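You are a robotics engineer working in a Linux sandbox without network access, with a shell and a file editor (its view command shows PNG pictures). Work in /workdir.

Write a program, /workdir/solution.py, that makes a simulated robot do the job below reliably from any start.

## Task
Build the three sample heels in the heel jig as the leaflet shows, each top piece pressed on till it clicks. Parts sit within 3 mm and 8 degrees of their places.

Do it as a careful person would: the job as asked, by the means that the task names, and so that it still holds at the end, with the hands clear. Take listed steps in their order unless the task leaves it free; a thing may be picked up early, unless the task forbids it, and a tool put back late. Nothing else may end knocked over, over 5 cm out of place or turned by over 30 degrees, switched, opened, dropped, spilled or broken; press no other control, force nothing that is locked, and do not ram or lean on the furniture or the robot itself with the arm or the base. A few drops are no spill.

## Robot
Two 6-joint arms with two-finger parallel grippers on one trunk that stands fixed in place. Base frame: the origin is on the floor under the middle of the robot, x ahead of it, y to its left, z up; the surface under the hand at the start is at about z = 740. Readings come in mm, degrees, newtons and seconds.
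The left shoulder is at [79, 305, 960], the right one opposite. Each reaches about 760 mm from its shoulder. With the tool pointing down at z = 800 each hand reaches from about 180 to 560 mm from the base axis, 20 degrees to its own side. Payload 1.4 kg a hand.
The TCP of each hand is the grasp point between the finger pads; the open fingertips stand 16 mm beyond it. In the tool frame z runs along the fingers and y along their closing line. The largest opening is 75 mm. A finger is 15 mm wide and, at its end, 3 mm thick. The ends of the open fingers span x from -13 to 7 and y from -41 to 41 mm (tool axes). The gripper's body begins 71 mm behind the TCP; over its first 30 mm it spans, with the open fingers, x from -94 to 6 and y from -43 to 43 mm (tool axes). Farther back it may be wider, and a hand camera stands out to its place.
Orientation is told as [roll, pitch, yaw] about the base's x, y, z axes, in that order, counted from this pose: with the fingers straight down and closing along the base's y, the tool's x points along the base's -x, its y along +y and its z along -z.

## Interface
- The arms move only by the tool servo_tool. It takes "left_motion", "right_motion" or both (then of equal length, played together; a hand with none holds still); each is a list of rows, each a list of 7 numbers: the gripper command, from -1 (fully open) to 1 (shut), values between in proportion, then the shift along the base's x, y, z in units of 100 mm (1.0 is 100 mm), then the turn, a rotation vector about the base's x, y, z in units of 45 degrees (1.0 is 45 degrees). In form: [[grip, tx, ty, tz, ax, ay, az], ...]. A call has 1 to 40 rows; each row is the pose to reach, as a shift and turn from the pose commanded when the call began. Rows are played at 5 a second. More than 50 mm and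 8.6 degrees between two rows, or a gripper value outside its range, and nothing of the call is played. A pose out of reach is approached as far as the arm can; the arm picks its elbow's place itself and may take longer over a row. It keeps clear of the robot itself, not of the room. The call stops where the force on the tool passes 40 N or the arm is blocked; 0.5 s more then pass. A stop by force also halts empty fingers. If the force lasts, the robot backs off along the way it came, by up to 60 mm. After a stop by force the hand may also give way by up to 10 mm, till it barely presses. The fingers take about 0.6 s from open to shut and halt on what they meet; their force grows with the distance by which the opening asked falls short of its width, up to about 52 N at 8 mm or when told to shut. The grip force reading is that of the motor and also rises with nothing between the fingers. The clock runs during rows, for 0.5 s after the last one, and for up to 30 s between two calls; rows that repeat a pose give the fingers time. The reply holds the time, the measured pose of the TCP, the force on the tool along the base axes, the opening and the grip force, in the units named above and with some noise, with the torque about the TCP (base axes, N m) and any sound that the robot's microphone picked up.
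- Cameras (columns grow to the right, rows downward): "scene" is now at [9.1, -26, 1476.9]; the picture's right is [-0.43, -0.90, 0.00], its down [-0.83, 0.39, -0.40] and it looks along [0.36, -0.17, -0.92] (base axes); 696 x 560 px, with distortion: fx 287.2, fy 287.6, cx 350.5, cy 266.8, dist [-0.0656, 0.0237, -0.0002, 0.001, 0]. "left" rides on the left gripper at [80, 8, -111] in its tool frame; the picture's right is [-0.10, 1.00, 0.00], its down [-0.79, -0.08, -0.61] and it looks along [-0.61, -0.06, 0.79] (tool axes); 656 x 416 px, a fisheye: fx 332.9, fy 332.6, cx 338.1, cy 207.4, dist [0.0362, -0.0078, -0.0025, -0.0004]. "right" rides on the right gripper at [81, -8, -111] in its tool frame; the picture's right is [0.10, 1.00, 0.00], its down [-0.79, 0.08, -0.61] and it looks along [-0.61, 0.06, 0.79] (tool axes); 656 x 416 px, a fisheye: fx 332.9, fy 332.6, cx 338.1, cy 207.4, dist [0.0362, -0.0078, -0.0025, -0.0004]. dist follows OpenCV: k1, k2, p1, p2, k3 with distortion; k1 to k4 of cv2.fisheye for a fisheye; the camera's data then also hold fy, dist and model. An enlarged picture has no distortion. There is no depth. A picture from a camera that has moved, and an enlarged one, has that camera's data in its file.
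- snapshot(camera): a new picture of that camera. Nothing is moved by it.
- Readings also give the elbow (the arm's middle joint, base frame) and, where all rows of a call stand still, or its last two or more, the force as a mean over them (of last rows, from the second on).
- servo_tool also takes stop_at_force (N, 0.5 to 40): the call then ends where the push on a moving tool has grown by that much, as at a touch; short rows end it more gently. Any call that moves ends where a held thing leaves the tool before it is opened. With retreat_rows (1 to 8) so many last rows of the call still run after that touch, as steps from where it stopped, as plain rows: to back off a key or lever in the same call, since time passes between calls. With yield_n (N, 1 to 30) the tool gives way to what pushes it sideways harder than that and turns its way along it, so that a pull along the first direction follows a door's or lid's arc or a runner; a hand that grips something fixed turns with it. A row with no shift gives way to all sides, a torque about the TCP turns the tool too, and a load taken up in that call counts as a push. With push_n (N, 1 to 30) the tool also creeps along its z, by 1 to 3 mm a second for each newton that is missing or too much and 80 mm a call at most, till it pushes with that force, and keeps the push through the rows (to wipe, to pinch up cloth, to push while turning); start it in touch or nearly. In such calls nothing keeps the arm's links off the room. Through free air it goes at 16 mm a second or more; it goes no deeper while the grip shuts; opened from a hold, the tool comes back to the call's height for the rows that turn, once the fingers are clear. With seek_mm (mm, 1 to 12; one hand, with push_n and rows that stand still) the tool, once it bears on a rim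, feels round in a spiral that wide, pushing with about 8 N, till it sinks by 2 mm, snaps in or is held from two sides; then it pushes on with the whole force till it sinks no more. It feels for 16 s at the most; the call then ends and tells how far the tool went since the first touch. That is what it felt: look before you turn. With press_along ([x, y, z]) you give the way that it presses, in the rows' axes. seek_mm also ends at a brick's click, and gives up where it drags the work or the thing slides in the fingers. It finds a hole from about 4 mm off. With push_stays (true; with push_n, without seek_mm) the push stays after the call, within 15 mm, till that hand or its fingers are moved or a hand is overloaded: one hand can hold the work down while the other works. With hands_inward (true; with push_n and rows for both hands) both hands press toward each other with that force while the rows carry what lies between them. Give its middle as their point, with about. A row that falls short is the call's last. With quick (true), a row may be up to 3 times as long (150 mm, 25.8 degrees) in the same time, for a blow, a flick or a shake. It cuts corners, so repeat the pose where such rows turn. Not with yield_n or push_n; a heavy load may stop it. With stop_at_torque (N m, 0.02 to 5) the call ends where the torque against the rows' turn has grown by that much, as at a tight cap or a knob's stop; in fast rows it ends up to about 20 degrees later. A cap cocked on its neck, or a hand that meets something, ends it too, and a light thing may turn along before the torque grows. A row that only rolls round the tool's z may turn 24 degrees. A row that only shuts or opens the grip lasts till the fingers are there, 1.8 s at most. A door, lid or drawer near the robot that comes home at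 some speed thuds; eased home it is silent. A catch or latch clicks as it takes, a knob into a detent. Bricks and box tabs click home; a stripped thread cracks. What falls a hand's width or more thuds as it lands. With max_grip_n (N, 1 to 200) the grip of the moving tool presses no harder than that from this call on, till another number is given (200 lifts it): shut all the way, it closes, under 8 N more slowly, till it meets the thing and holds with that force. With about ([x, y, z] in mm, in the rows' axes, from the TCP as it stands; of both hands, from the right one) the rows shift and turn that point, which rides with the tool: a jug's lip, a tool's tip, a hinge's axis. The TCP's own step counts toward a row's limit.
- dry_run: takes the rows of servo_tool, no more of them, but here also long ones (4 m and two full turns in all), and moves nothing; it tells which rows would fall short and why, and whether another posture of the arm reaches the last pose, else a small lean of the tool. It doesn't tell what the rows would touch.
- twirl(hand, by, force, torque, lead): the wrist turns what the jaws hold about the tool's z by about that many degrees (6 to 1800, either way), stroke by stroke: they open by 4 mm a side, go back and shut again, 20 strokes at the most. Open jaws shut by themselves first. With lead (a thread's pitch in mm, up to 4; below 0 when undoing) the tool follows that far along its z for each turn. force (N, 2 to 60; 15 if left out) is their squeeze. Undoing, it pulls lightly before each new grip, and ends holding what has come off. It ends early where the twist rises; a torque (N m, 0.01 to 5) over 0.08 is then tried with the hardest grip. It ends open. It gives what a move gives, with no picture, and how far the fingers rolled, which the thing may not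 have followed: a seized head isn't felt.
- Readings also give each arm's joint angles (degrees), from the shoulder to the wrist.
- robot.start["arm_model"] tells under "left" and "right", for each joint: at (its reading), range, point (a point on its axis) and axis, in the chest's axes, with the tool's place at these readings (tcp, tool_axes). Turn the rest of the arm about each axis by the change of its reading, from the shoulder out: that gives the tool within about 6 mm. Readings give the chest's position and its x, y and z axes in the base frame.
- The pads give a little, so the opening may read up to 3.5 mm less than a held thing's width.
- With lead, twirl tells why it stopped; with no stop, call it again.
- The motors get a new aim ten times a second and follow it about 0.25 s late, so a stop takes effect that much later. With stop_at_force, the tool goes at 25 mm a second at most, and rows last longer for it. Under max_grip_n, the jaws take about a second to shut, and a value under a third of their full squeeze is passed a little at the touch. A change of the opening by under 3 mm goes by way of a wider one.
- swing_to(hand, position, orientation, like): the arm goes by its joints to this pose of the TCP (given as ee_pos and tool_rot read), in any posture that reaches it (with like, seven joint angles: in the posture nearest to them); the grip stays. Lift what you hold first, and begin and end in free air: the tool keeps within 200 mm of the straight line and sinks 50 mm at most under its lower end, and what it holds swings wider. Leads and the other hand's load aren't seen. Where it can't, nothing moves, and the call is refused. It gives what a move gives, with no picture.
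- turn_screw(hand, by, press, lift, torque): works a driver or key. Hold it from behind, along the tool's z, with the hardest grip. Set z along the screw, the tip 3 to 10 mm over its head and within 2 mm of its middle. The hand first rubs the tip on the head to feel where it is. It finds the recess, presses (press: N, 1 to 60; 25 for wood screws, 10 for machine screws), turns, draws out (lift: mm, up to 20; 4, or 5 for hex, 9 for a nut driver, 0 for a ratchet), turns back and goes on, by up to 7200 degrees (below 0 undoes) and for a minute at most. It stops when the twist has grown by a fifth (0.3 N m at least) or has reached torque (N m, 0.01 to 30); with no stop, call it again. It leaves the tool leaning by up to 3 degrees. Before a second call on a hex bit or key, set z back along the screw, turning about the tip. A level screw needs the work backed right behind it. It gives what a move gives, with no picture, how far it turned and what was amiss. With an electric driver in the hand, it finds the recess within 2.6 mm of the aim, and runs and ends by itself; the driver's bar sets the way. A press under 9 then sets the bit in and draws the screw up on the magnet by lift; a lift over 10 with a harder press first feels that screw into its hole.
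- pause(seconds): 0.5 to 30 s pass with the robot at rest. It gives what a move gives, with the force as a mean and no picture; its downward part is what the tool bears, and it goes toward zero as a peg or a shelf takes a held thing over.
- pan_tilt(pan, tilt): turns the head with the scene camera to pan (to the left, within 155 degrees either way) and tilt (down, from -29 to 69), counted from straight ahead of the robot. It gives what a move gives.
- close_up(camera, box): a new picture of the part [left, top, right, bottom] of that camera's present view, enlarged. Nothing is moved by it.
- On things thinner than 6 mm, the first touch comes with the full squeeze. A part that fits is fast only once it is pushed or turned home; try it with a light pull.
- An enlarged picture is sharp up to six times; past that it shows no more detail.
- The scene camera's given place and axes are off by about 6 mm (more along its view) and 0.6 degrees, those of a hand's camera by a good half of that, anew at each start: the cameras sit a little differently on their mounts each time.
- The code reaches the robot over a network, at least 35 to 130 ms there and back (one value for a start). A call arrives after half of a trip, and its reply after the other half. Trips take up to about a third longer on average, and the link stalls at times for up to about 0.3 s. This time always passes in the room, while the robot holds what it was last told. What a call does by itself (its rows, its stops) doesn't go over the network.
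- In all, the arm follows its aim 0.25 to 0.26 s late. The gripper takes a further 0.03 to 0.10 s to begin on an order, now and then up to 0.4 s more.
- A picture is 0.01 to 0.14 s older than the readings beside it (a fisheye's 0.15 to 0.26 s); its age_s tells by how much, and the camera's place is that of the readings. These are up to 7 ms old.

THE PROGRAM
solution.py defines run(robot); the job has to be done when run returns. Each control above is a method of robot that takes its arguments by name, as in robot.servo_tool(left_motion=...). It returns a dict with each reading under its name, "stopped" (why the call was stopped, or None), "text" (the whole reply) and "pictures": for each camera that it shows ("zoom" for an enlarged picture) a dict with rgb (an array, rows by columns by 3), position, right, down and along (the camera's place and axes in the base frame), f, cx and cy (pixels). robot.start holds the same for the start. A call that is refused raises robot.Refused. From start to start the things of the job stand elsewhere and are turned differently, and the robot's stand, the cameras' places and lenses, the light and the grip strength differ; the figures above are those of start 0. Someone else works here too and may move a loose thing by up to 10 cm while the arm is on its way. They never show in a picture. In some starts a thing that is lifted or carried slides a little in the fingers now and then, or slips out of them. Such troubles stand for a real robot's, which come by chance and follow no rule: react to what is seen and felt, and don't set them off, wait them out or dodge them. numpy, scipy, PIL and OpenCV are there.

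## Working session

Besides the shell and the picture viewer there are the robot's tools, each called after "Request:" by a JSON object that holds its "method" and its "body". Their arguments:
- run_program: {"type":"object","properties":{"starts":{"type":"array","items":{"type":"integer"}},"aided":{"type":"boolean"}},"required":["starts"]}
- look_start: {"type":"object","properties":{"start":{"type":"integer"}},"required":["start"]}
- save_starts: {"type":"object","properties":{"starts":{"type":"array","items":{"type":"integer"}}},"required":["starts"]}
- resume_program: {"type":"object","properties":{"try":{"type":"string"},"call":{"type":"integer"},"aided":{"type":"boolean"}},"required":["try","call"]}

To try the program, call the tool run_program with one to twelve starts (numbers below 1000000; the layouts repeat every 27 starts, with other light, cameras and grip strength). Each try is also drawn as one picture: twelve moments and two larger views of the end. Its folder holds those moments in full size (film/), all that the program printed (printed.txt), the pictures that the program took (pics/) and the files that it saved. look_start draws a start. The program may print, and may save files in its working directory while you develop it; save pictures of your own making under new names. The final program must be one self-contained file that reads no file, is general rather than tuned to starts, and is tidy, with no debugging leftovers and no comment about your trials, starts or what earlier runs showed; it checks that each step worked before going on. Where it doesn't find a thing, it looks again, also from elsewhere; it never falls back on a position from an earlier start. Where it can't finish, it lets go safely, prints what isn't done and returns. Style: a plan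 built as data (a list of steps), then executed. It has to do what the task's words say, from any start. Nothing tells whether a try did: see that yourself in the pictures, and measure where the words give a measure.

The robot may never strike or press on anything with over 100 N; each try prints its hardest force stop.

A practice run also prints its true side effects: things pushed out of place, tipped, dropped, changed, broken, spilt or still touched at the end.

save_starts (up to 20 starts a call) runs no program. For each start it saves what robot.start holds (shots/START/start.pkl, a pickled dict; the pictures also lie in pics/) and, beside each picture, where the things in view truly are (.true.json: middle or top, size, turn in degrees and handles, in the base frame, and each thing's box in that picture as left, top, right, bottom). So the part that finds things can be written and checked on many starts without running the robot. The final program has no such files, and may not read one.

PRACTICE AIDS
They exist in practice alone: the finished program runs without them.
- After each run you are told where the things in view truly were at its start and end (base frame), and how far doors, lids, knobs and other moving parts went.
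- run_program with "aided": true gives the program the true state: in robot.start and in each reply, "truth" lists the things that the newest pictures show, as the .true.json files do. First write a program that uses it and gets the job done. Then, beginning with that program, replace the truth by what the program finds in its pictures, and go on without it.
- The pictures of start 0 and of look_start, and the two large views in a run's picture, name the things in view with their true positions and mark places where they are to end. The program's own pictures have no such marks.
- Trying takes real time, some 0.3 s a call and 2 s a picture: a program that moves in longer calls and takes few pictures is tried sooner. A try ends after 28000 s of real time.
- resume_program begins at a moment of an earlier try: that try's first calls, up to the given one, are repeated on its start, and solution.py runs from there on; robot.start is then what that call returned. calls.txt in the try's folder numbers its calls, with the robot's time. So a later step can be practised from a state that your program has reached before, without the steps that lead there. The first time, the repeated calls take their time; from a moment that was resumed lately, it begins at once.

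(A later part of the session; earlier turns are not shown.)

```bash
cd /workdir/runs/011_start3; grep -E 'STEP|OFF|IN |DOWN|press' notes.txt | cut -c1-130 | tail -70; grep TEXT notes.txt | head -2; tail -3 notes.txt | cut -c1-200
```

```text
[7] == STEP low heel seat LOW right (0, 10) [ 294.52 -112.  ] False 24.06
[13]  OFF [ 3.09 -0.59  0.98] [-0.22 -0.14 -0.45]
[13]   press 8 {'seek_mm': 5} [ 0.16  2.01 -3.93] [ 0.62 -3.5  -0.39] F [ 0.  -0.3  8.5] t 71.70
[14]  IN [5.92 0.45 3.37] [ 0.08 -4.3  -0.81] entry 5.00
[16]  OFF [ 5.42  0.36 -0.55] [ 0.15 -1.06 -0.27]
[16]   press 8 {'seek_mm': 5} [ 0.86  1.12 -0.88] [-1.15  2.5   0.67] F [-6.6 -6.4  8.8] t 91.50
[17]  IN [4.41 0.62 5.41] [-0.86  0.89  0.43] entry 5.00
[19]  OFF [-0.79  0.15 -4.  ] [0.08 1.04 0.19]
[19]   press 8 {'seek_mm': 5} [-2.21 -0.19 -1.54] [ 1.87 -2.49 -0.04] F [-2.  -5.2  8. ] t 112.50
[20]  IN [-0.8   0.17  1.62] [1.6  0.13 0.95] entry 5.00
[21]  DOWN [-4.22  0.01 -0.1 ] [ 0.12 -6.53  0.13]
[21] == STEP medium heel seat MEDIUM right (0, 10) [ 376.82 -482.89] False 0.00
[26]  OFF [ 2.41 -3.01  3.24] [ 0.26 -0.43  0.1 ]
[26]   press 8 {'seek_mm': 5} [-3.63  3.47 -5.2 ] [-0.01 -4.18  0.24] F [-1.4 -2.4 10.2] t 155.40
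[27]  IN [ 2.41 -3.94  5.04] [ 0.09 -0.91  0.33] entry 5.00
[29]  OFF [-11.98   0.54  -1.04] [-0.07  2.34 -0.03]
[29]   press 8 {'seek_mm': 5} [-3.26  8.55  1.29] [-0.65 -2.63 -0.86] F [-6.4 -4.6 10. ] t 175.20
[30]  IN [-12.37   5.28   5.34] [-0.84  0.86 -0.97] entry 5.00
[32]  OFF [ 2.93  2.76 -0.26] [ 0.47 -0.2   0.14]
[32]   press 8 {'seek_mm': 5} [-1.38  5.34 -1.28] [ 1.8  -5.92 -1.3 ] F [-2.9 -5.4  9.2] t 196.10
[33]  IN [6.74 3.92 4.86] [ 2.34 -3.8  -0.97] entry 5.00
[13]   TEXT None t: 71.7 |  ... , tilt: [0.1, 58.0]
[16]   TEXT None t: 91.5 |  ... , tilt: [0.1, 58.0]
[34]   move [-3.65  2.27 -1.41] [-0.12  0.55 -0.19] F [3.3 3.1 1.1] sur [-0.43 -0.18  0.07 -0.53  0.03 -0.65] dq [-0.63 -0.31  0.16 -0.51 -0.41 -0.88]
[34]   grip 68.60 68.80 0.00
[35] load [-1.18  4.11  6.3   0.35  2.29 -1.1 ] 0.46 162 gap 68.80
```

```bash
cd /workdir/dev; wc -l src/*; cat src/10_base.py src/15_dev.py src/20_models.py
```

```text
  122 src/10_base.py
   16 src/15_dev.py
  175 src/20_models.py
  247 src/30_vision.py
   25 src/35_leaflet.py
  191 src/40_arm.py
  126 src/50_bench.py
  105 src/60_routes.py
  217 src/70_job.py
 1224 total
"""Builds the three sample heels in the heel jig, as the leaflet shows.

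The head camera finds the jig and the parts. The hand cameras then steer every grasp and every
insertion: a model of the edges in view is fitted to each picture, which tells where the hand truly
is. A part that cannot go into the jig in one grasp is first put down, turned, on a free spot.

Lengths are in mm and angles in degrees. A pose is a 4 x 4 matrix.
"""
from collections import namedtuple
from dataclasses import dataclass, field

import cv2
import numpy as np
from scipy.spatial import ConvexHull
from scipy.spatial.transform import Rotation
import os, pickle, time  #dev
np.set_printoptions(precision=2, suppress=True, linewidth=200)  #dev

TABLE = 740.0
PLATE = TABLE + 6.0
SIDES = ('left', 'right')


class Trouble(Exception):
    """A step did not work; it may be tried again."""


# ---------------------------------------------------------------------------------------- poses

def pose(shift=(0, 0, 0), turn=(0, 0, 0)):
    """The pose with this shift and this rotation vector."""
    matrix = np.eye(4)
    matrix[:3, :3] = cv2.Rodrigues(np.radians(np.array(turn, float)))[0]
    matrix[:3, 3] = shift
    return matrix


def lying(x, y, yaw, z=0.0):
    return pose((x, y, z), (0, 0, yaw))


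def raised(matrix, height):
    return pose((0, 0, height)) @ matrix


def inverse(matrix):
    return np.linalg.inv(matrix)


def moved(matrix, points):
    return np.asarray(points) @ matrix[:3, :3].T + matrix[:3, 3]


def turn_of(matrix):
    return np.degrees(Rotation.from_matrix(matrix[:3, :3]).as_rotvec())


def yaw_of(matrix):
    return np.degrees(np.arctan2(matrix[1, 0], matrix[0, 0]))


def tilt_of(matrix):
    return np.degrees(np.arccos(np.clip(matrix[2, 2], -1, 1)))


def length(vectors):
    return np.linalg.norm(vectors, axis=-1)


def unit(vectors):
    return vectors / (length(vectors)[..., None] + 1e-12)


FINGERS_DOWN = np.diag([-1.0, 1.0, -1.0, 1.0])


def hand_pose(position, yaw, lean):
    """A hand with its closing line level and its fingers leaning forward from straight down."""
    return pose(position, (0, 0, yaw)) @ pose(turn=(0, -lean, 0)) @ FINGERS_DOWN


# ----------------------------------------------------------------------------------- kinematics

ARM_FOOT = {'left': np.array([60.0, 300.0, 960.0]), 'right': np.array([60.0, -300.0, 960.0])}
SHOULDER, UPPER_ARM, FOREARM, WRIST = 20.0, 264.0, 252.2, 74.0
FLANGE_TO_TCP = np.array([44.0, 0.0, 166.3])
JOINTS_LOW = np.array([-125.0, -80.0, 16.0, -74.0, -88.0, -118.0])
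JOINTS_HIGH = np.array([125.0, 115.0, 160.0, 101.8, 88.0, 118.0])


def joints_for(side, hands):
    """The six joint angles for each hand pose; out of reach, the elbow's angle is zero."""
    axes = hands[..., :3, :3]
    wrist = hands[..., :3, 3] - axes @ FLANGE_TO_TCP - ARM_FOOT[side]
    azimuth = np.arctan2(wrist[..., 1], wrist[..., 0])
    outward = np.stack([np.cos(azimuth), np.sin(azimuth), 0 * azimuth], -1)
    across = np.cross([0, 0, 1.0], outward)
    sideways = (axes[..., 2] * across).sum(-1)
    link = unit(axes[..., 2] - sideways[..., None] * across)
    knuckle = wrist - WRIST * link
    out, up = (knuckle * outward).sum(-1) - SHOULDER, knuckle[..., 2]
    span = np.hypot(out, up)
    first = np.arccos(np.clip((UPPER_ARM**2 + span**2 - FOREARM**2) / (2 * UPPER_ARM * span), -1, 1))
    second = np.arccos(np.clip((FOREARM**2 + span**2 - UPPER_ARM**2) / (2 * FOREARM * span), -1, 1))
    rise = np.arctan2(up, out)
    dip = np.arctan2(link[..., 2], (link * outward).sum(-1))
    hinge = np.cross(link, across)
    spin = np.arctan2((axes[..., 1] * hinge).sum(-1), -(axes[..., 0] * hinge).sum(-1))
    return np.degrees(np.stack([azimuth, np.pi / 2 - rise - first, first + second, rise - second - dip,
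                                np.arcsin(np.clip(sideways, -1, 1)), spin], -1))


def hand_at(side, joints):
    chain = pose(ARM_FOOT[side], (0, 0, joints[0])) @ pose((SHOULDER, 0, 0), (0, joints[1], 0))
    chain = chain @ pose((0, 0, UPPER_ARM), (0, joints[2], 0)) @ pose((0, 0, FOREARM), (0, joints[3], 0))
    chain = chain @ pose((0, 0, WRIST), (-joints[4], 0, 0)) @ pose(turn=(0, 0, joints[5]))
    return chain @ pose(FLANGE_TO_TCP)


def joint_room(joints):
    """How far the joint nearest to its limit is from it."""
    return np.minimum(joints - JOINTS_LOW, JOINTS_HIGH - joints).min(-1)
#dev{
DEV = {'n': 0, 'tag': '', 'draw': True, 'log': [], 'dir': '.'}
def dev_draw(picture, sketch, found):
    if not DEV['draw']: return
    if not hasattr(picture, 'dev'):
        DEV['n'] += 1; picture.dev = np.ascontiguousarray(picture.image[:, :, ::-1].clip(0, 255).astype(np.uint8)); picture.dev_n = DEV['n']; picture.dev_k = 0
    im = picture.dev
    if sketch is not None:
        for u, h in zip(sketch.pixels + sketch.rates @ (found.values - sketch.values), sketch.hits):
            cv2.circle(im, tuple((u * 16).round().astype(int).tolist()), 18, (0, 255, 0) if h else (0, 0, 255), -1, cv2.LINE_AA, 4)
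    cv2.putText(im, '%s q%.2f n%d' % (DEV['tag'], found.quality, found.count), (5, 40 + 20 * picture.dev_k), 0, .55, (0, 255, 255), 1); picture.dev_k += 1
    cv2.imwrite('%s/fit%03d.jpg' % (DEV['dir'], picture.dev_n), im)
def note(*a):
    line = ' '.join('%.2f' % x if isinstance(x, float) else str(x) for x in a)
    with open(DEV['dir'] + '/notes.txt', 'a') as f: f.write('[%d] %s\n' % (DEV['n'], line))
#dev}
# --------------------------------------------------------------------------------------- shapes

Edges = namedtuple('Edges', 'points tangents weights printed')


def edges_of(points, tangents, weights=1.0, printed=False):
    """Points on edges. A printed edge is dark on its left, seen from above."""
    count = len(points)
    return Edges(np.array(points, float), unit(np.broadcast_to(tangents, (count, 3)).astype(float)),
                 np.broadcast_to(weights, count), np.full(count, printed))


def joined(pieces):
    return Edges(*(np.concatenate(column) for column in zip(*pieces)))


def stroke(start, end, spacing=2.0, weights=1.0, printed=False):
    start, end = np.array(start, float), np.array(end, float)
    count = max(2, int(length(end - start) / spacing))
    shares = (np.arange(count)[:, None] + 0.5) / count
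    return edges_of(start + shares * (end - start), end - start, weights, printed)


def arc(centre, radius, angles, weights=1.0):
    cos, sin = np.cos(np.radians(angles)), np.sin(np.radians(angles))
    return edges_of(centre + radius * np.c_[cos, sin, 0 * cos], np.c_[-sin, cos, 0 * cos], weights)


def solid(points):
    """The faces of the convex body round these points, as rows of outward normal and offset."""
    return np.unique(ConvexHull(points).equations.round(4), axis=0)


def column(outline, bottom, top):
    return np.vstack([outline + (0, 0, bottom), outline + (0, 0, top)])


def behind(faces, eye, points, margin):
    """Which points the convex body, grown by the margin, hides from the eye."""
    start = faces[:, :3] @ eye + faces[:, 3] - margin
    end = points @ faces[:, :3].T + faces[:, 3] - margin
    crossing = start / (start - end + 1e-12)
    enters = np.where(start > 0, crossing, 0).max(1)
    leaves = np.where(end > 0, crossing, 1).min(1)
    return ~((start > 0) & (end > 0)).any(1) & (enters < leaves)


PIN_PLACES, PIN_RADIUS, PIN_CHAMFER, HOLE_RADIUS = (-9.0, 9.0), 3.0, 1.25, 3.5


class Form:
    """A heel part. Its origin is at the bottom, midway between the pins; x points to the round end."""

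    def __init__(self, name, colour, size, height, pins=0.0, holes=False):
        self.name, self.colour, self.height, self.pins, self.holes = name, colour, height, pins, holes
        self.top = max(height, pins)
        self.radius = 28.0 - 1.805 * size
        self.back = 24.0 - 0.72 * size
        self.hub = 8.0 - 0.615 * size
        self.bevel = 1.1 if pins else 0.12
        narrow, start = self.radius - 1.5, 3.0 - self.back
        flank = narrow + 1.5 * 3.0 / (self.back + self.hub)
        self.rim = joined([arc((self.hub, 0, 0), self.radius, np.linspace(-90, 90, 37)),
                           stroke((self.hub, self.radius, 0), (start, flank, 0)),
                           stroke((-self.back, narrow - 3, 0), (-self.back, 3 - narrow, 0)),
                           stroke((start, -flank, 0), (self.hub, -self.radius, 0))])
        corners = [(-self.back + inset, side * (narrow - 1.5 + inset), 0) for side in (-1, 1) for inset in (0, 1.5)]
        self.outline = np.vstack([self.rim.points[:37:3], corners])
        self.corners = column(self.outline, 0, height)
        self.faces = solid(self.outline[:, :2])
        self.solids = [(solid(self.corners), -0.3 - 0.6 * self.bevel)]
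        for x in PIN_PLACES if pins else ():
            ring = arc((x, 0, 0), PIN_RADIUS, np.arange(0, 360, 30)).points
            self.solids.append((solid(column(ring, height, pins - PIN_CHAMFER)), -0.3))

    def distance(self, points):
        """How far the points, seen from above, lie outside the outline."""
        return (points[..., :2] @ self.faces[:, :2].T + self.faces[:, 2]).max(-1)

    def edges(self, eye):
        points, tangents = self.rim.points, self.rim.tangents
        outward = np.cross(tangents, (0, 0, 1))
        ahead = ((eye - points) * outward).sum(1)
        sight = unit(np.c_[ahead, np.full(len(ahead), eye[2] - self.height)])
        facing = sight[:, 0] > 0.15
        normal = np.where(ahead[:, None] > 0, np.sqrt(0.5), sight[:, ::-1] * (1, -1))
        rounding = self.bevel * (normal - 1)
        upper = points + outward * rounding[:, :1] + np.outer(self.height + rounding[:, 1], (0, 0, 1))
        upper_weights = np.where(ahead < 0, 1.0, facing * (0.2 if self.pins else 0.6))
        pieces = [edges_of(upper, tangents, upper_weights), edges_of(points, tangents, 1.0 * facing)]
        for x in PIN_PLACES:
            if self.holes:
                pieces.append(arc((x, 0, self.height), HOLE_RADIUS, np.arange(0, 360, 24)))
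            elif self.pins:
                towards = np.degrees(np.arctan2(eye[1], eye[0] - x))
                for foot in arc((x, 0, 0), PIN_RADIUS, towards + np.array([-90, 90])).points:
                    pieces.append(stroke(foot + (0, 0, self.height + 1), foot + (0, 0, self.pins - 2)))
                pieces.append(arc((x, 0, self.height), PIN_RADIUS, towards + np.linspace(-60, 60, 5)))
                pieces.append(arc((x, 0, self.pins), PIN_RADIUS - PIN_CHAMFER, towards + np.array([150, 180, 210])))
        return joined(pieces)


# The straight edges of the letters of LOW, MEDIUM and HIGH on the jig: from x, y to x, y.
LETTERING = np.array([
    (-35.3, 104.47, -46.0, 104.47), (-44.0, 102.3, -35.5, 102.3), (-46.62, 103.9, -46.62, 96.4),
    (-44.79, 96.5, -44.79, 101.7), (-35.4, 81.32, -46.0, 78.58), (-43.5, 77.26, -35.5, 79.02),
    (-35.4, 74.89, -43.5, 76.68), (-45.9, 75.52, -38.2, 73.73), (-38.2, 73.2, -45.9, 71.38),
    (-42.9, 70.23, -35.5, 71.91), (-35.6, 67.88, -43.4, 69.57), (-46.0, 68.29, -35.4, 65.52),
    (-37.5, 22.6, -43.8, 22.6), (-43.7, 21.35, -39.4, 21.35), (-39.4, 16.01, -43.7, 16.01),
    (-43.8, 14.74, -37.4, 14.74), (-37.4, 13.05, -43.8, 13.05), (-36.78, 7.7, -36.78, 12.4),
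    (-44.47, 12.5, -44.47, 7.4), (-39.96, 8.2, -39.96, 10.9), (-37.96, 11.0, -37.96, 7.8),
    (-41.14, 10.8, -41.14, 7.9), (-43.3, 7.5, -43.3, 10.7), (-37.4, 5.21, -43.8, 5.21),
    (-42.8, 3.76, -38.8, 3.76), (-44.47, 4.6, -44.47, 2.2), (-36.78, 1.6, -36.78, 4.5),
    (-37.6, -2.98, -43.7, -2.98), (-43.6, -4.43, -37.7, -4.43), (-37.5, -6.26, -41.3, -6.26),
    (-42.0, -7.7, -37.6, -7.7), (-37.6, -11.52, -41.4, -11.52), (-41.7, -12.98, -37.5, -12.98),
    (-37.5, -14.53, -43.8, -14.53), (-43.7, -15.77, -39.1, -15.77), (-39.3, -21.11, -43.7, -21.11),
    (-43.8, -22.37, -37.4, -22.37), (-35.4, -64.73, -46.0, -64.73), (-46.0, -67.06, -42.1, -67.06),
    (-38.7, -67.06, -35.5, -67.06), (-41.48, -67.8, -41.48, -71.5), (-39.61, -71.8, -39.61, -68.0),
    (-35.5, -72.48, -39.0, -72.48), (-42.4, -72.48, -46.0, -72.48), (-46.1, -74.76, -35.5, -74.76),
    (-35.5, -77.27, -46.1, -77.27), (-45.9, -79.62, -35.3, -79.62), (-40.44, -92.6, -40.44, -88.8),
    (-44.2, -93.24, -41.1, -93.24), (-35.4, -95.68, -46.0, -95.68), (-46.0, -98.04, -42.4, -98.04),
    (-39.0, -98.04, -35.4, -98.04), (-39.61, -102.6, -39.61, -98.8), (-41.48, -98.9, -41.48, -102.8),
    (-35.4, -103.43, -38.8, -103.43), (-42.1, -103.43, -45.9, -103.43), (-46.1, -105.75, -35.4, -105.75)])


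class JigForm:
    """The jig. Its origin is the middle of the plate's top; x points the way the round ends do."""
    half = np.array([52.4, 144.7])
    height, pins = 5.0, 0.0
    outline = np.array([(1, 1, 0), (1, -1, 0), (-1, -1, 0), (-1, 1, 0)]) * (*half, 0)
    corners = column(outline, TABLE - PLATE, 0)
    solids = []

    def distance(self, points):
        return (np.abs(points[..., :2]) - self.half).max(-1)

    def edges(self, eye):
        x, y = self.half
        pieces = [stroke((a, b, 0), (c, d, 0), 1.5, 0.7, True) for a, b, c, d in LETTERING]
        pieces.append(stroke((x, 3 - y, 0), (x, y - 3, 0), 3.0))
        pieces += [stroke((x - 3, side * y, 0), (3 - x, side * y, 0), 3.0)
                   for side in (-1, 1) if side * eye[1] < y - 10]
        return joined(pieces)


class Fingers:
    """The fingers at one opening, in the tool frame."""
    # Each slice: its z, its least and greatest x, and the finger's thickness there.
    slices = [(16, -6.7, 4.0, 3.0), (2.1, -20.0, 4.3, 5.3), (-14, -34.5, 4.7, 8.0), (-60, -76.0, 6.0, 30.0)]

    def __init__(self, gap):
        self.gap = gap
        self.rings = np.array([[[(x, side * (gap / 2 + y), z) for x in (low, high) for y in (0, thick)]
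                                for z, low, high, thick in self.slices] for side in (-1, 1)])
        self.solids = []

    def screen(self):
        """The same fingers as something that hides what lies behind them."""
        self.solids = [(solid(finger[first:last].reshape(-1, 3)), 1.5)
                       for finger in self.rings for first, last in ((0, 3), (2, 4))]
        return self

    def edges(self, eye):
        pieces = []
        for side in (-1, 1):
            line = np.array([(4, 0, 16), (-6.7, 0, 16), (-20, 0.14, 2.1), (-43.5, 1.7, -24),
                             (4, 2.97, 16), (4.68, 8.0, -14)])
            line = (line + (0, self.gap / 2, 0)) * (1, side, 1)
            for a, b in ((0, 1), (1, 2), (2, 3), (4, 5)):
                trim = 0.12 * (line[b] - line[a])
                pieces.append(stroke(line[a] + trim, line[b] - trim, 1.5))
        return joined(pieces)


JIG = JigForm()
```

```bash
cd /workdir/dev; cat src/30_vision.py src/35_leaflet.py
```

```text
# ------------------------------------------------------------------------------------- pictures

WIDEST_SHIFT, FEWEST_POINTS, SEED_SPACING = 90, 25, 16.0


def sample(image, pixels):
    pixels = np.clip(pixels, -1e4, 1e4).astype(np.float32)
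    return cv2.remap(image, pixels[..., 0], pixels[..., 1], cv2.INTER_LINEAR, borderMode=cv2.BORDER_REPLICATE)


class Picture:
    def __init__(self, data):
        self.image = cv2.GaussianBlur(data['rgb'].astype(np.float32), (0, 0), 0.7)
        self.size = np.array(self.image.shape[1::-1])
        left, _, right = np.linalg.svd(np.column_stack([data['right'], data['down'], data['along']]))
        self.pose = pose(data['position'])
        self.pose[:3, :3] = left @ right
        self.focal = np.array([data['f'], data.get('fy', data['f'])])
        self.centre = np.array([data['cx'], data['cy']])
        self.lens, self.bend = data.get('model'), data.get('dist')
        self.edge_maps = None

    def pixels(self, points):
        """Where points, given in the camera's frame, show."""
        flat = points[..., :2] / np.maximum(points[..., 2:], 1e-3)
        radius = length(flat)[..., None] + 1e-9
        if self.lens == 'fisheye':
            angle = np.arctan(radius)
            flat = flat * angle / radius * (1 + sum(k * angle**(2 * n + 2) for n, k in enumerate(self.bend)))
        elif self.lens:
            flat = flat * (1 + self.bend[0] * radius**2 + self.bend[1] * radius**4)
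        return flat * self.focal + self.centre

    def shows(self, pixels):
        return ((pixels > 4) & (pixels < self.size - 5)).all(-1)

    def box(self, points, margin):
        """The part of this picture that holds these points of the camera's frame."""
        pixels = self.pixels(points)
        low = np.clip(pixels.min(0) - margin, 0, self.size - 80)
        high = np.clip(pixels.max(0) + margin, low + 80, self.size)
        return [int(value) for value in (*low, *high)]

    def likely_shifts(self, pixels, normals, reach):
        """The shifts, up to reach pixels, that put many of these points on edges, each with its votes."""
        if self.edge_maps is None:
            half = cv2.pyrDown(self.image)
            slopes = [cv2.Sobel(half, -1, 1 - axis, axis) / 8 for axis in (0, 1)]
            across = [length(np.cos(angle) * slopes[0] + np.sin(angle) * slopes[1])
                      for angle in np.arange(12) * np.pi / 12]
            clear = [np.maximum(across[n] - 2 * across[n - 6], 0).astype(np.float32) for n in range(12)]
            soft = [cv2.GaussianBlur(cv2.dilate(m / (m + 3), np.ones((3, 3))), (0, 0), 1.2) for m in clear]
            self.edge_maps = [np.pad(edge_map, WIDEST_SHIFT // 2) for edge_map in soft]
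        reach = int(reach / 2)
        span = 2 * reach + 1
        votes = np.zeros((span, span), np.float32)
        bins = np.round(np.arctan2(normals[:, 1], normals[:, 0]) * 12 / np.pi).astype(int) % 12
        for (u, v), index in zip(np.round(pixels / 2).astype(int) + WIDEST_SHIFT // 2 - reach, bins):
            votes += self.edge_maps[index][v:v + span, u:u + span]
        rows, columns = np.nonzero((votes == cv2.dilate(votes, np.ones((7, 7)))) & (votes >= 0.7 * votes.max()))
        return [(votes[row, column], 2.0 * (np.array([column, row]) - reach)) for row, column in zip(rows, columns)]

    def nearest_edges(self, pixels, normals, printed, scale):
        """How far along each normal the likeliest edge lies, and how strong it is."""
        steps = np.arange(-int(3 * scale) - 2, int(3 * scale) + 3.0)
        line = pixels[:, None] + steps[:, None] * normals[:, None]
        sideways = normals[:, None, ::-1] * (-1.5, 1.5)
        profile = sum(sample(self.image, line + k * sideways) for k in (-1, 0, 1)) / 3
        change = (profile[:, 2:] - profile[:, :-2]) / 2
        slope = np.where(printed[:, None], np.maximum(-change.sum(2), 0) / np.sqrt(3), length(change))
        before, here, after = slope[:, :-2], slope[:, 1:-1], slope[:, 2:]
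        peak = (here > before) & (here >= after) & (here > 1.5)
        offsets = steps[2:-2] + peak * 0.5 * (before - after) / np.minimum(before - 2 * here + after, -1e-6)
        best = np.arange(len(pixels)), (peak * np.sqrt(here) * np.exp(-0.5 * (offsets / scale)**2)).argmax(1)
        return offsets[best], (peak * here)[best]


Fit = namedtuple('Fit', 'values quality count')


class Sketch:
    """The visible edges of some bodies in a picture, and how they move with a few unknowns.

    bodies(values) lists forms with their poses in the camera's frame; screens only hide things.
    """

    def __init__(self, picture, bodies, values, screens):
        listed = bodies(values)
        nudged = [bodies(values + step) for step in 1e-3 * np.eye(len(values))]
        pieces, rates = [], []
        for index, (form, place) in enumerate(listed):
            edges = form.edges(inverse(place)[:3, 3])
            points = moved(place, edges.points)
            pieces.append(edges._replace(points=points, tangents=edges.tangents @ place[:3, :3].T))
            rates.append(np.stack([1e3 * (moved(other[index][1], edges.points) - points) for other in nudged], -1))
        edges = joined(pieces)
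        seen = (edges.weights > 0) & (edges.points[:, 2] > 20) & picture.shows(picture.pixels(edges.points))
        for form, place in [*listed, *screens]:
            back = inverse(place)
            for faces, margin in form.solids:
                seen[seen] = ~behind(faces, back[:3, 3], moved(back, edges.points[seen]), margin)
        points, tangents, self.weights, self.printed = (part[seen] for part in edges)
        self.pixels = picture.pixels(points)
        lens = np.stack([100 * (picture.pixels(points + step) - self.pixels) for step in 0.01 * np.eye(3)], -1)
        self.normals = unit(np.einsum('nij,nj->ni', lens, tangents))[:, ::-1] * (1, -1)
        self.rates = lens @ np.concatenate(rates)[seen]
        self.across = np.einsum('ni,nij->nj', self.normals, self.rates)
        self.values = values

    def shifted(self, shift, spread):
        """The likeliest values that shift the whole sketch by so many pixels."""
        rates = self.rates.reshape(-1, len(spread))
        scale = 4.0 * len(self.pixels)
        wanted = np.tile(shift, len(self.pixels))
        return self.values + np.linalg.solve(rates.T @ rates / scale + np.diag(spread**-2), rates.T @ wanted / scale)

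    def settle(self, picture, spread, scales):
        values = self.values
        for scale in scales:
            pixels = self.pixels + self.rates @ (values - self.values)
            offsets, strength = picture.nearest_edges(pixels, self.normals, self.printed, scale)
            wanted = offsets + self.across @ (values - self.values)
            trust = self.weights**2 * strength / (strength + 4) / (0.8 * scale)**2
            for _ in range(3):
                misses = wanted - self.across @ (values - self.values)
                weighted = self.across.T * trust / (1 + (2 * misses / scale)**2)
                values = values + np.linalg.solve(weighted @ self.across + np.diag(spread**-2),
                                                  weighted @ misses - values / spread**2)
        self.hits = (np.abs(misses) < 1.2) & (strength > 0)
        return Fit(values, np.average(self.hits, weights=self.weights), len(self.hits))


def fit(picture, bodies, spread, screens=()):
    """Finds the unknowns, each about zero with its spread, that lay the bodies' edges on the picture's.

    The first two unknowns are shifts; where they are very unsure, a grid of them is searched.
    """
    spread = np.array(spread, float)
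    local = np.r_[np.minimum(spread[:2], SEED_SPACING / 4), spread[2:]]
    seeds = int(np.round((3 * spread[0]) / SEED_SPACING)) if spread[0] > local[0] else 0
    guesses = []
    for seed in np.ndindex(2 * seeds + 1, 2 * seeds + 1):
        sketch = Sketch(picture, bodies, np.r_[SEED_SPACING * (np.array(seed) - seeds), 0 * spread[2:]], screens)
        if len(sketch.pixels) >= FEWEST_POINTS:
            reach = min(8 + 3 * length(sketch.rates.mean(0) * local).max(), WIDEST_SHIFT)
            guesses += [(votes, sketch, shift) for votes, shift in picture.likely_shifts(sketch.pixels, sketch.normals, reach)]
    best = Fit(0 * spread, 0.0, 0)
    kept = None  #dev
    for _, sketch, shift in sorted(guesses, key=lambda guess: -guess[0])[:6]:
        found = Fit(sketch.shifted(shift, local), 0.0, 0)
        for scales in ((5, 4, 3), (3, 2, 1.5), (1.5, 1.2)):
            sketch = Sketch(picture, bodies, found.values, screens)
            if len(sketch.pixels) < FEWEST_POINTS:
                break
            found = sketch.settle(picture, spread, scales)
        else:
            best = max(best, found, key=lambda candidate: candidate.quality)
            kept = sketch if best is found else kept  #dev
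        if best.quality > 0.85:
            break
    dev_draw(picture, kept, best)  #dev
    return best


# The tones of the parts' tops, less the table's: log red / green, log blue / green, log brightness.
TONES = {'table': (0, 0, 0), 'orange': (0.64, -0.74, -0.08), 'tan': (0.31, -0.46, 0.28),
         'brown': (0.47, -0.36, -0.46), 'cream': (0.20, -0.29, 0.47), 'red': (0.89, -0.21, -0.39),
         'grey': (0.13, -0.12, 0.02), 'black': (0.15, -0.13, -0.64)}
Sighting = namedtuple('Sighting', 'score pose')


class TopView:
    """A part of a picture redrawn as seen from above, one cell a millimetre, sorted by colour."""
    level = TABLE + 8

    def __init__(self, picture, low, high, screens=()):
        self.low, self.eye = np.array(low, float), picture.pose[:3, 3]
        x, y = np.meshgrid(np.arange(low[0], high[0]), np.arange(low[1], high[1]), indexing='ij')
        pixels = picture.pixels(moved(inverse(picture.pose), np.dstack([x, y, np.full(x.shape, self.level)])))
        self.seen = picture.shows(pixels)
        for points in screens:
            self.seen &= ~self.shadow(points, self.low, x.shape)
        logs = np.log(cv2.GaussianBlur(sample(picture.image, pixels), (0, 0), 0.8) + 6)
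        tones = np.dstack([logs[..., 0] - logs[..., 1], logs[..., 2] - logs[..., 1], logs.mean(2)])
        blue = np.where(self.seen, 2 * tones[..., 1] - tones[..., 0], -9)
        bluest = np.percentile(blue[self.seen], 85) if self.seen.any() else -9
        overall = np.median(tones[np.abs(blue - bluest) < 0.12], axis=0)
        plain = (self.seen & (length((tones - overall) / (0.07, 0.07, 0.6)) < 1)).astype(np.float32)[..., None]
        nearby = cv2.blur(plain, (91, 91))[..., None] + 0.02
        tones -= (cv2.blur(tones * plain, (91, 91)) + 0.02 * overall) / nearby
        misfits = np.stack([length((tones - tone) / (0.07, 0.07, 0.5 if name == 'table' else 0.22))
                            for name, tone in TONES.items()])
        self.colours = np.where(self.seen & (misfits.min(0) < 3.5), misfits.argmin(0), -1)
        self.table = self.colours == 0

    def shadow(self, points, low, shape):
        """The cells that the convex body round these points covers."""
        drop = (self.eye[2] - self.level) / np.maximum(self.eye[2] - points[:, 2:], 5)
        cells = (self.eye + (points - self.eye) * drop)[:, :2] - low
        hull = cv2.convexHull(np.round(16 * cells[:, ::-1]).astype(np.int32))
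        return cv2.fillConvexPoly(np.zeros(shape, np.uint8), hull, 1, shift=4) > 0

    def evidence(self, colour):
        """Plus one where this colour shows and minus one on bare table."""
        return (self.colours == list(TONES).index(colour)).astype(np.float32) - self.table

    def spots(self, colour):
        """The middles of the patches of this colour that are about as big as a part."""
        filled = cv2.GaussianBlur(np.maximum(self.evidence(colour), 0), (0, 0), 12)
        score = filled - cv2.GaussianBlur(1 - self.table.astype(np.float32), (0, 0), 50)
        peaks = (score == cv2.dilate(score, np.ones((41, 41)))) & (score > 0.05) & (filled > 0.35)
        return self.low + np.argwhere(peaks)

    def match(self, evidence, corners, spot, yaws, slack):
        """Where near the spot, and at which yaw, the body's shadow best covers the evidence."""
        half = int(length(corners[:, :2]).max()) + 22
        cell = np.round(spot - self.low).astype(int)
        window = np.pad(evidence, half + slack)[cell[0]:, cell[1]:][:2 * (half + slack), :2 * (half + slack)]
        spot, best = self.low + cell, Sighting(-1.0, None)
        for yaw in yaws:
            inside = self.shadow(moved(lying(*spot, yaw), corners), spot - half, (2 * half, 2 * half))
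            ring = (cv2.dilate(inside.astype(np.uint8), np.ones((15, 15))) > 0) & ~inside
            pattern = (inside.astype(np.float32) - ring) / (inside.sum() + ring.sum())
            _, score, _, (dy, dx) = cv2.minMaxLoc(cv2.matchTemplate(window, pattern.astype(np.float32), cv2.TM_CCORR))
            if score > best.score:
                best = Sighting(score, lying(*(spot + (dx, dy) - slack), yaw))
        return best

    def sightings(self, form):
        """The places where this form may lie, the likeliest first."""
        evidence, corners = self.evidence(form.colour), form.corners + (0, 0, TABLE)
        found = [self.match(evidence, corners, spot, range(-180, 180, 8), 14) for spot in self.spots(form.colour)]
        return sorted((Sighting(score, raised(place, TABLE)) for score, place in found if score > 0.4),
                      key=lambda sighting: -sighting.score)


def nudged(place, values):
    """A lying thing's pose, shifted along its own x and y and turned."""
    return place @ lying(*values[:3])


def refined(picture, form, place):
    """The pose of a lying thing as its edges in a picture of the head camera give it, and how well."""
    camera = inverse(picture.pose)
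    found = fit(picture, lambda x: [(form, camera @ nudged(place, x) @ pose((0, 0, x[3]), (*x[4:], 0)))],
                (4, 4, 6, 2, 0.5, 0.5))
    return Sighting(found.quality, nudged(place, found.values))
# -------------------------------------------------------------------------------------- leaflet

LOW_SEAT = Form('low heel seat', 'black', 0, 14.05, pins=36.0)
MEDIUM_SEAT = Form('medium heel seat', 'grey', 0, 14.05, pins=44.0)
HIGH_SEAT = Form('high heel seat', 'orange', 0, 14.05, pins=52.0)
LARGE = Form('large lift', 'tan', 1, 7.7, holes=True)
MIDDLING = Form('middling lift', 'brown', 2, 7.7, holes=True)
SMALL = Form('small lift', 'cream', 3, 7.7, holes=True)
TINY = Form('tiny lift', 'red', 4, 7.7, holes=True)
BLACK_TOP = Form('black top piece', 'black', 3, 8.85)
GREY_TOP = Form('grey top piece', 'grey', 4, 8.85)
ORANGE_TOP = Form('orange top piece', 'orange', 5, 8.85)

POCKETS = {'LOW': (2.0, 85.0), 'MEDIUM': (2.0, 0.0), 'HIGH': (2.0, -85.0)}
POCKET_FLOOR, LAYER = 1.5, 8.0

Step = namedtuple('Step', 'action form pocket')
PLAN = [
    Step('seat', LOW_SEAT, 'LOW'), Step('seat', MEDIUM_SEAT, 'MEDIUM'), Step('seat', HIGH_SEAT, 'HIGH'),
    Step('thread', LARGE, 'LOW'), Step('thread', LARGE, 'MEDIUM'), Step('thread', LARGE, 'HIGH'),
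    Step('thread', MIDDLING, 'LOW'), Step('thread', MIDDLING, 'MEDIUM'), Step('thread', MIDDLING, 'HIGH'),
    Step('thread', SMALL, 'MEDIUM'), Step('thread', SMALL, 'HIGH'),
    Step('thread', TINY, 'HIGH'),
    Step('cap', BLACK_TOP, 'LOW'), Step('cap', GREY_TOP, 'MEDIUM'), Step('cap', ORANGE_TOP, 'HIGH'),
]
```

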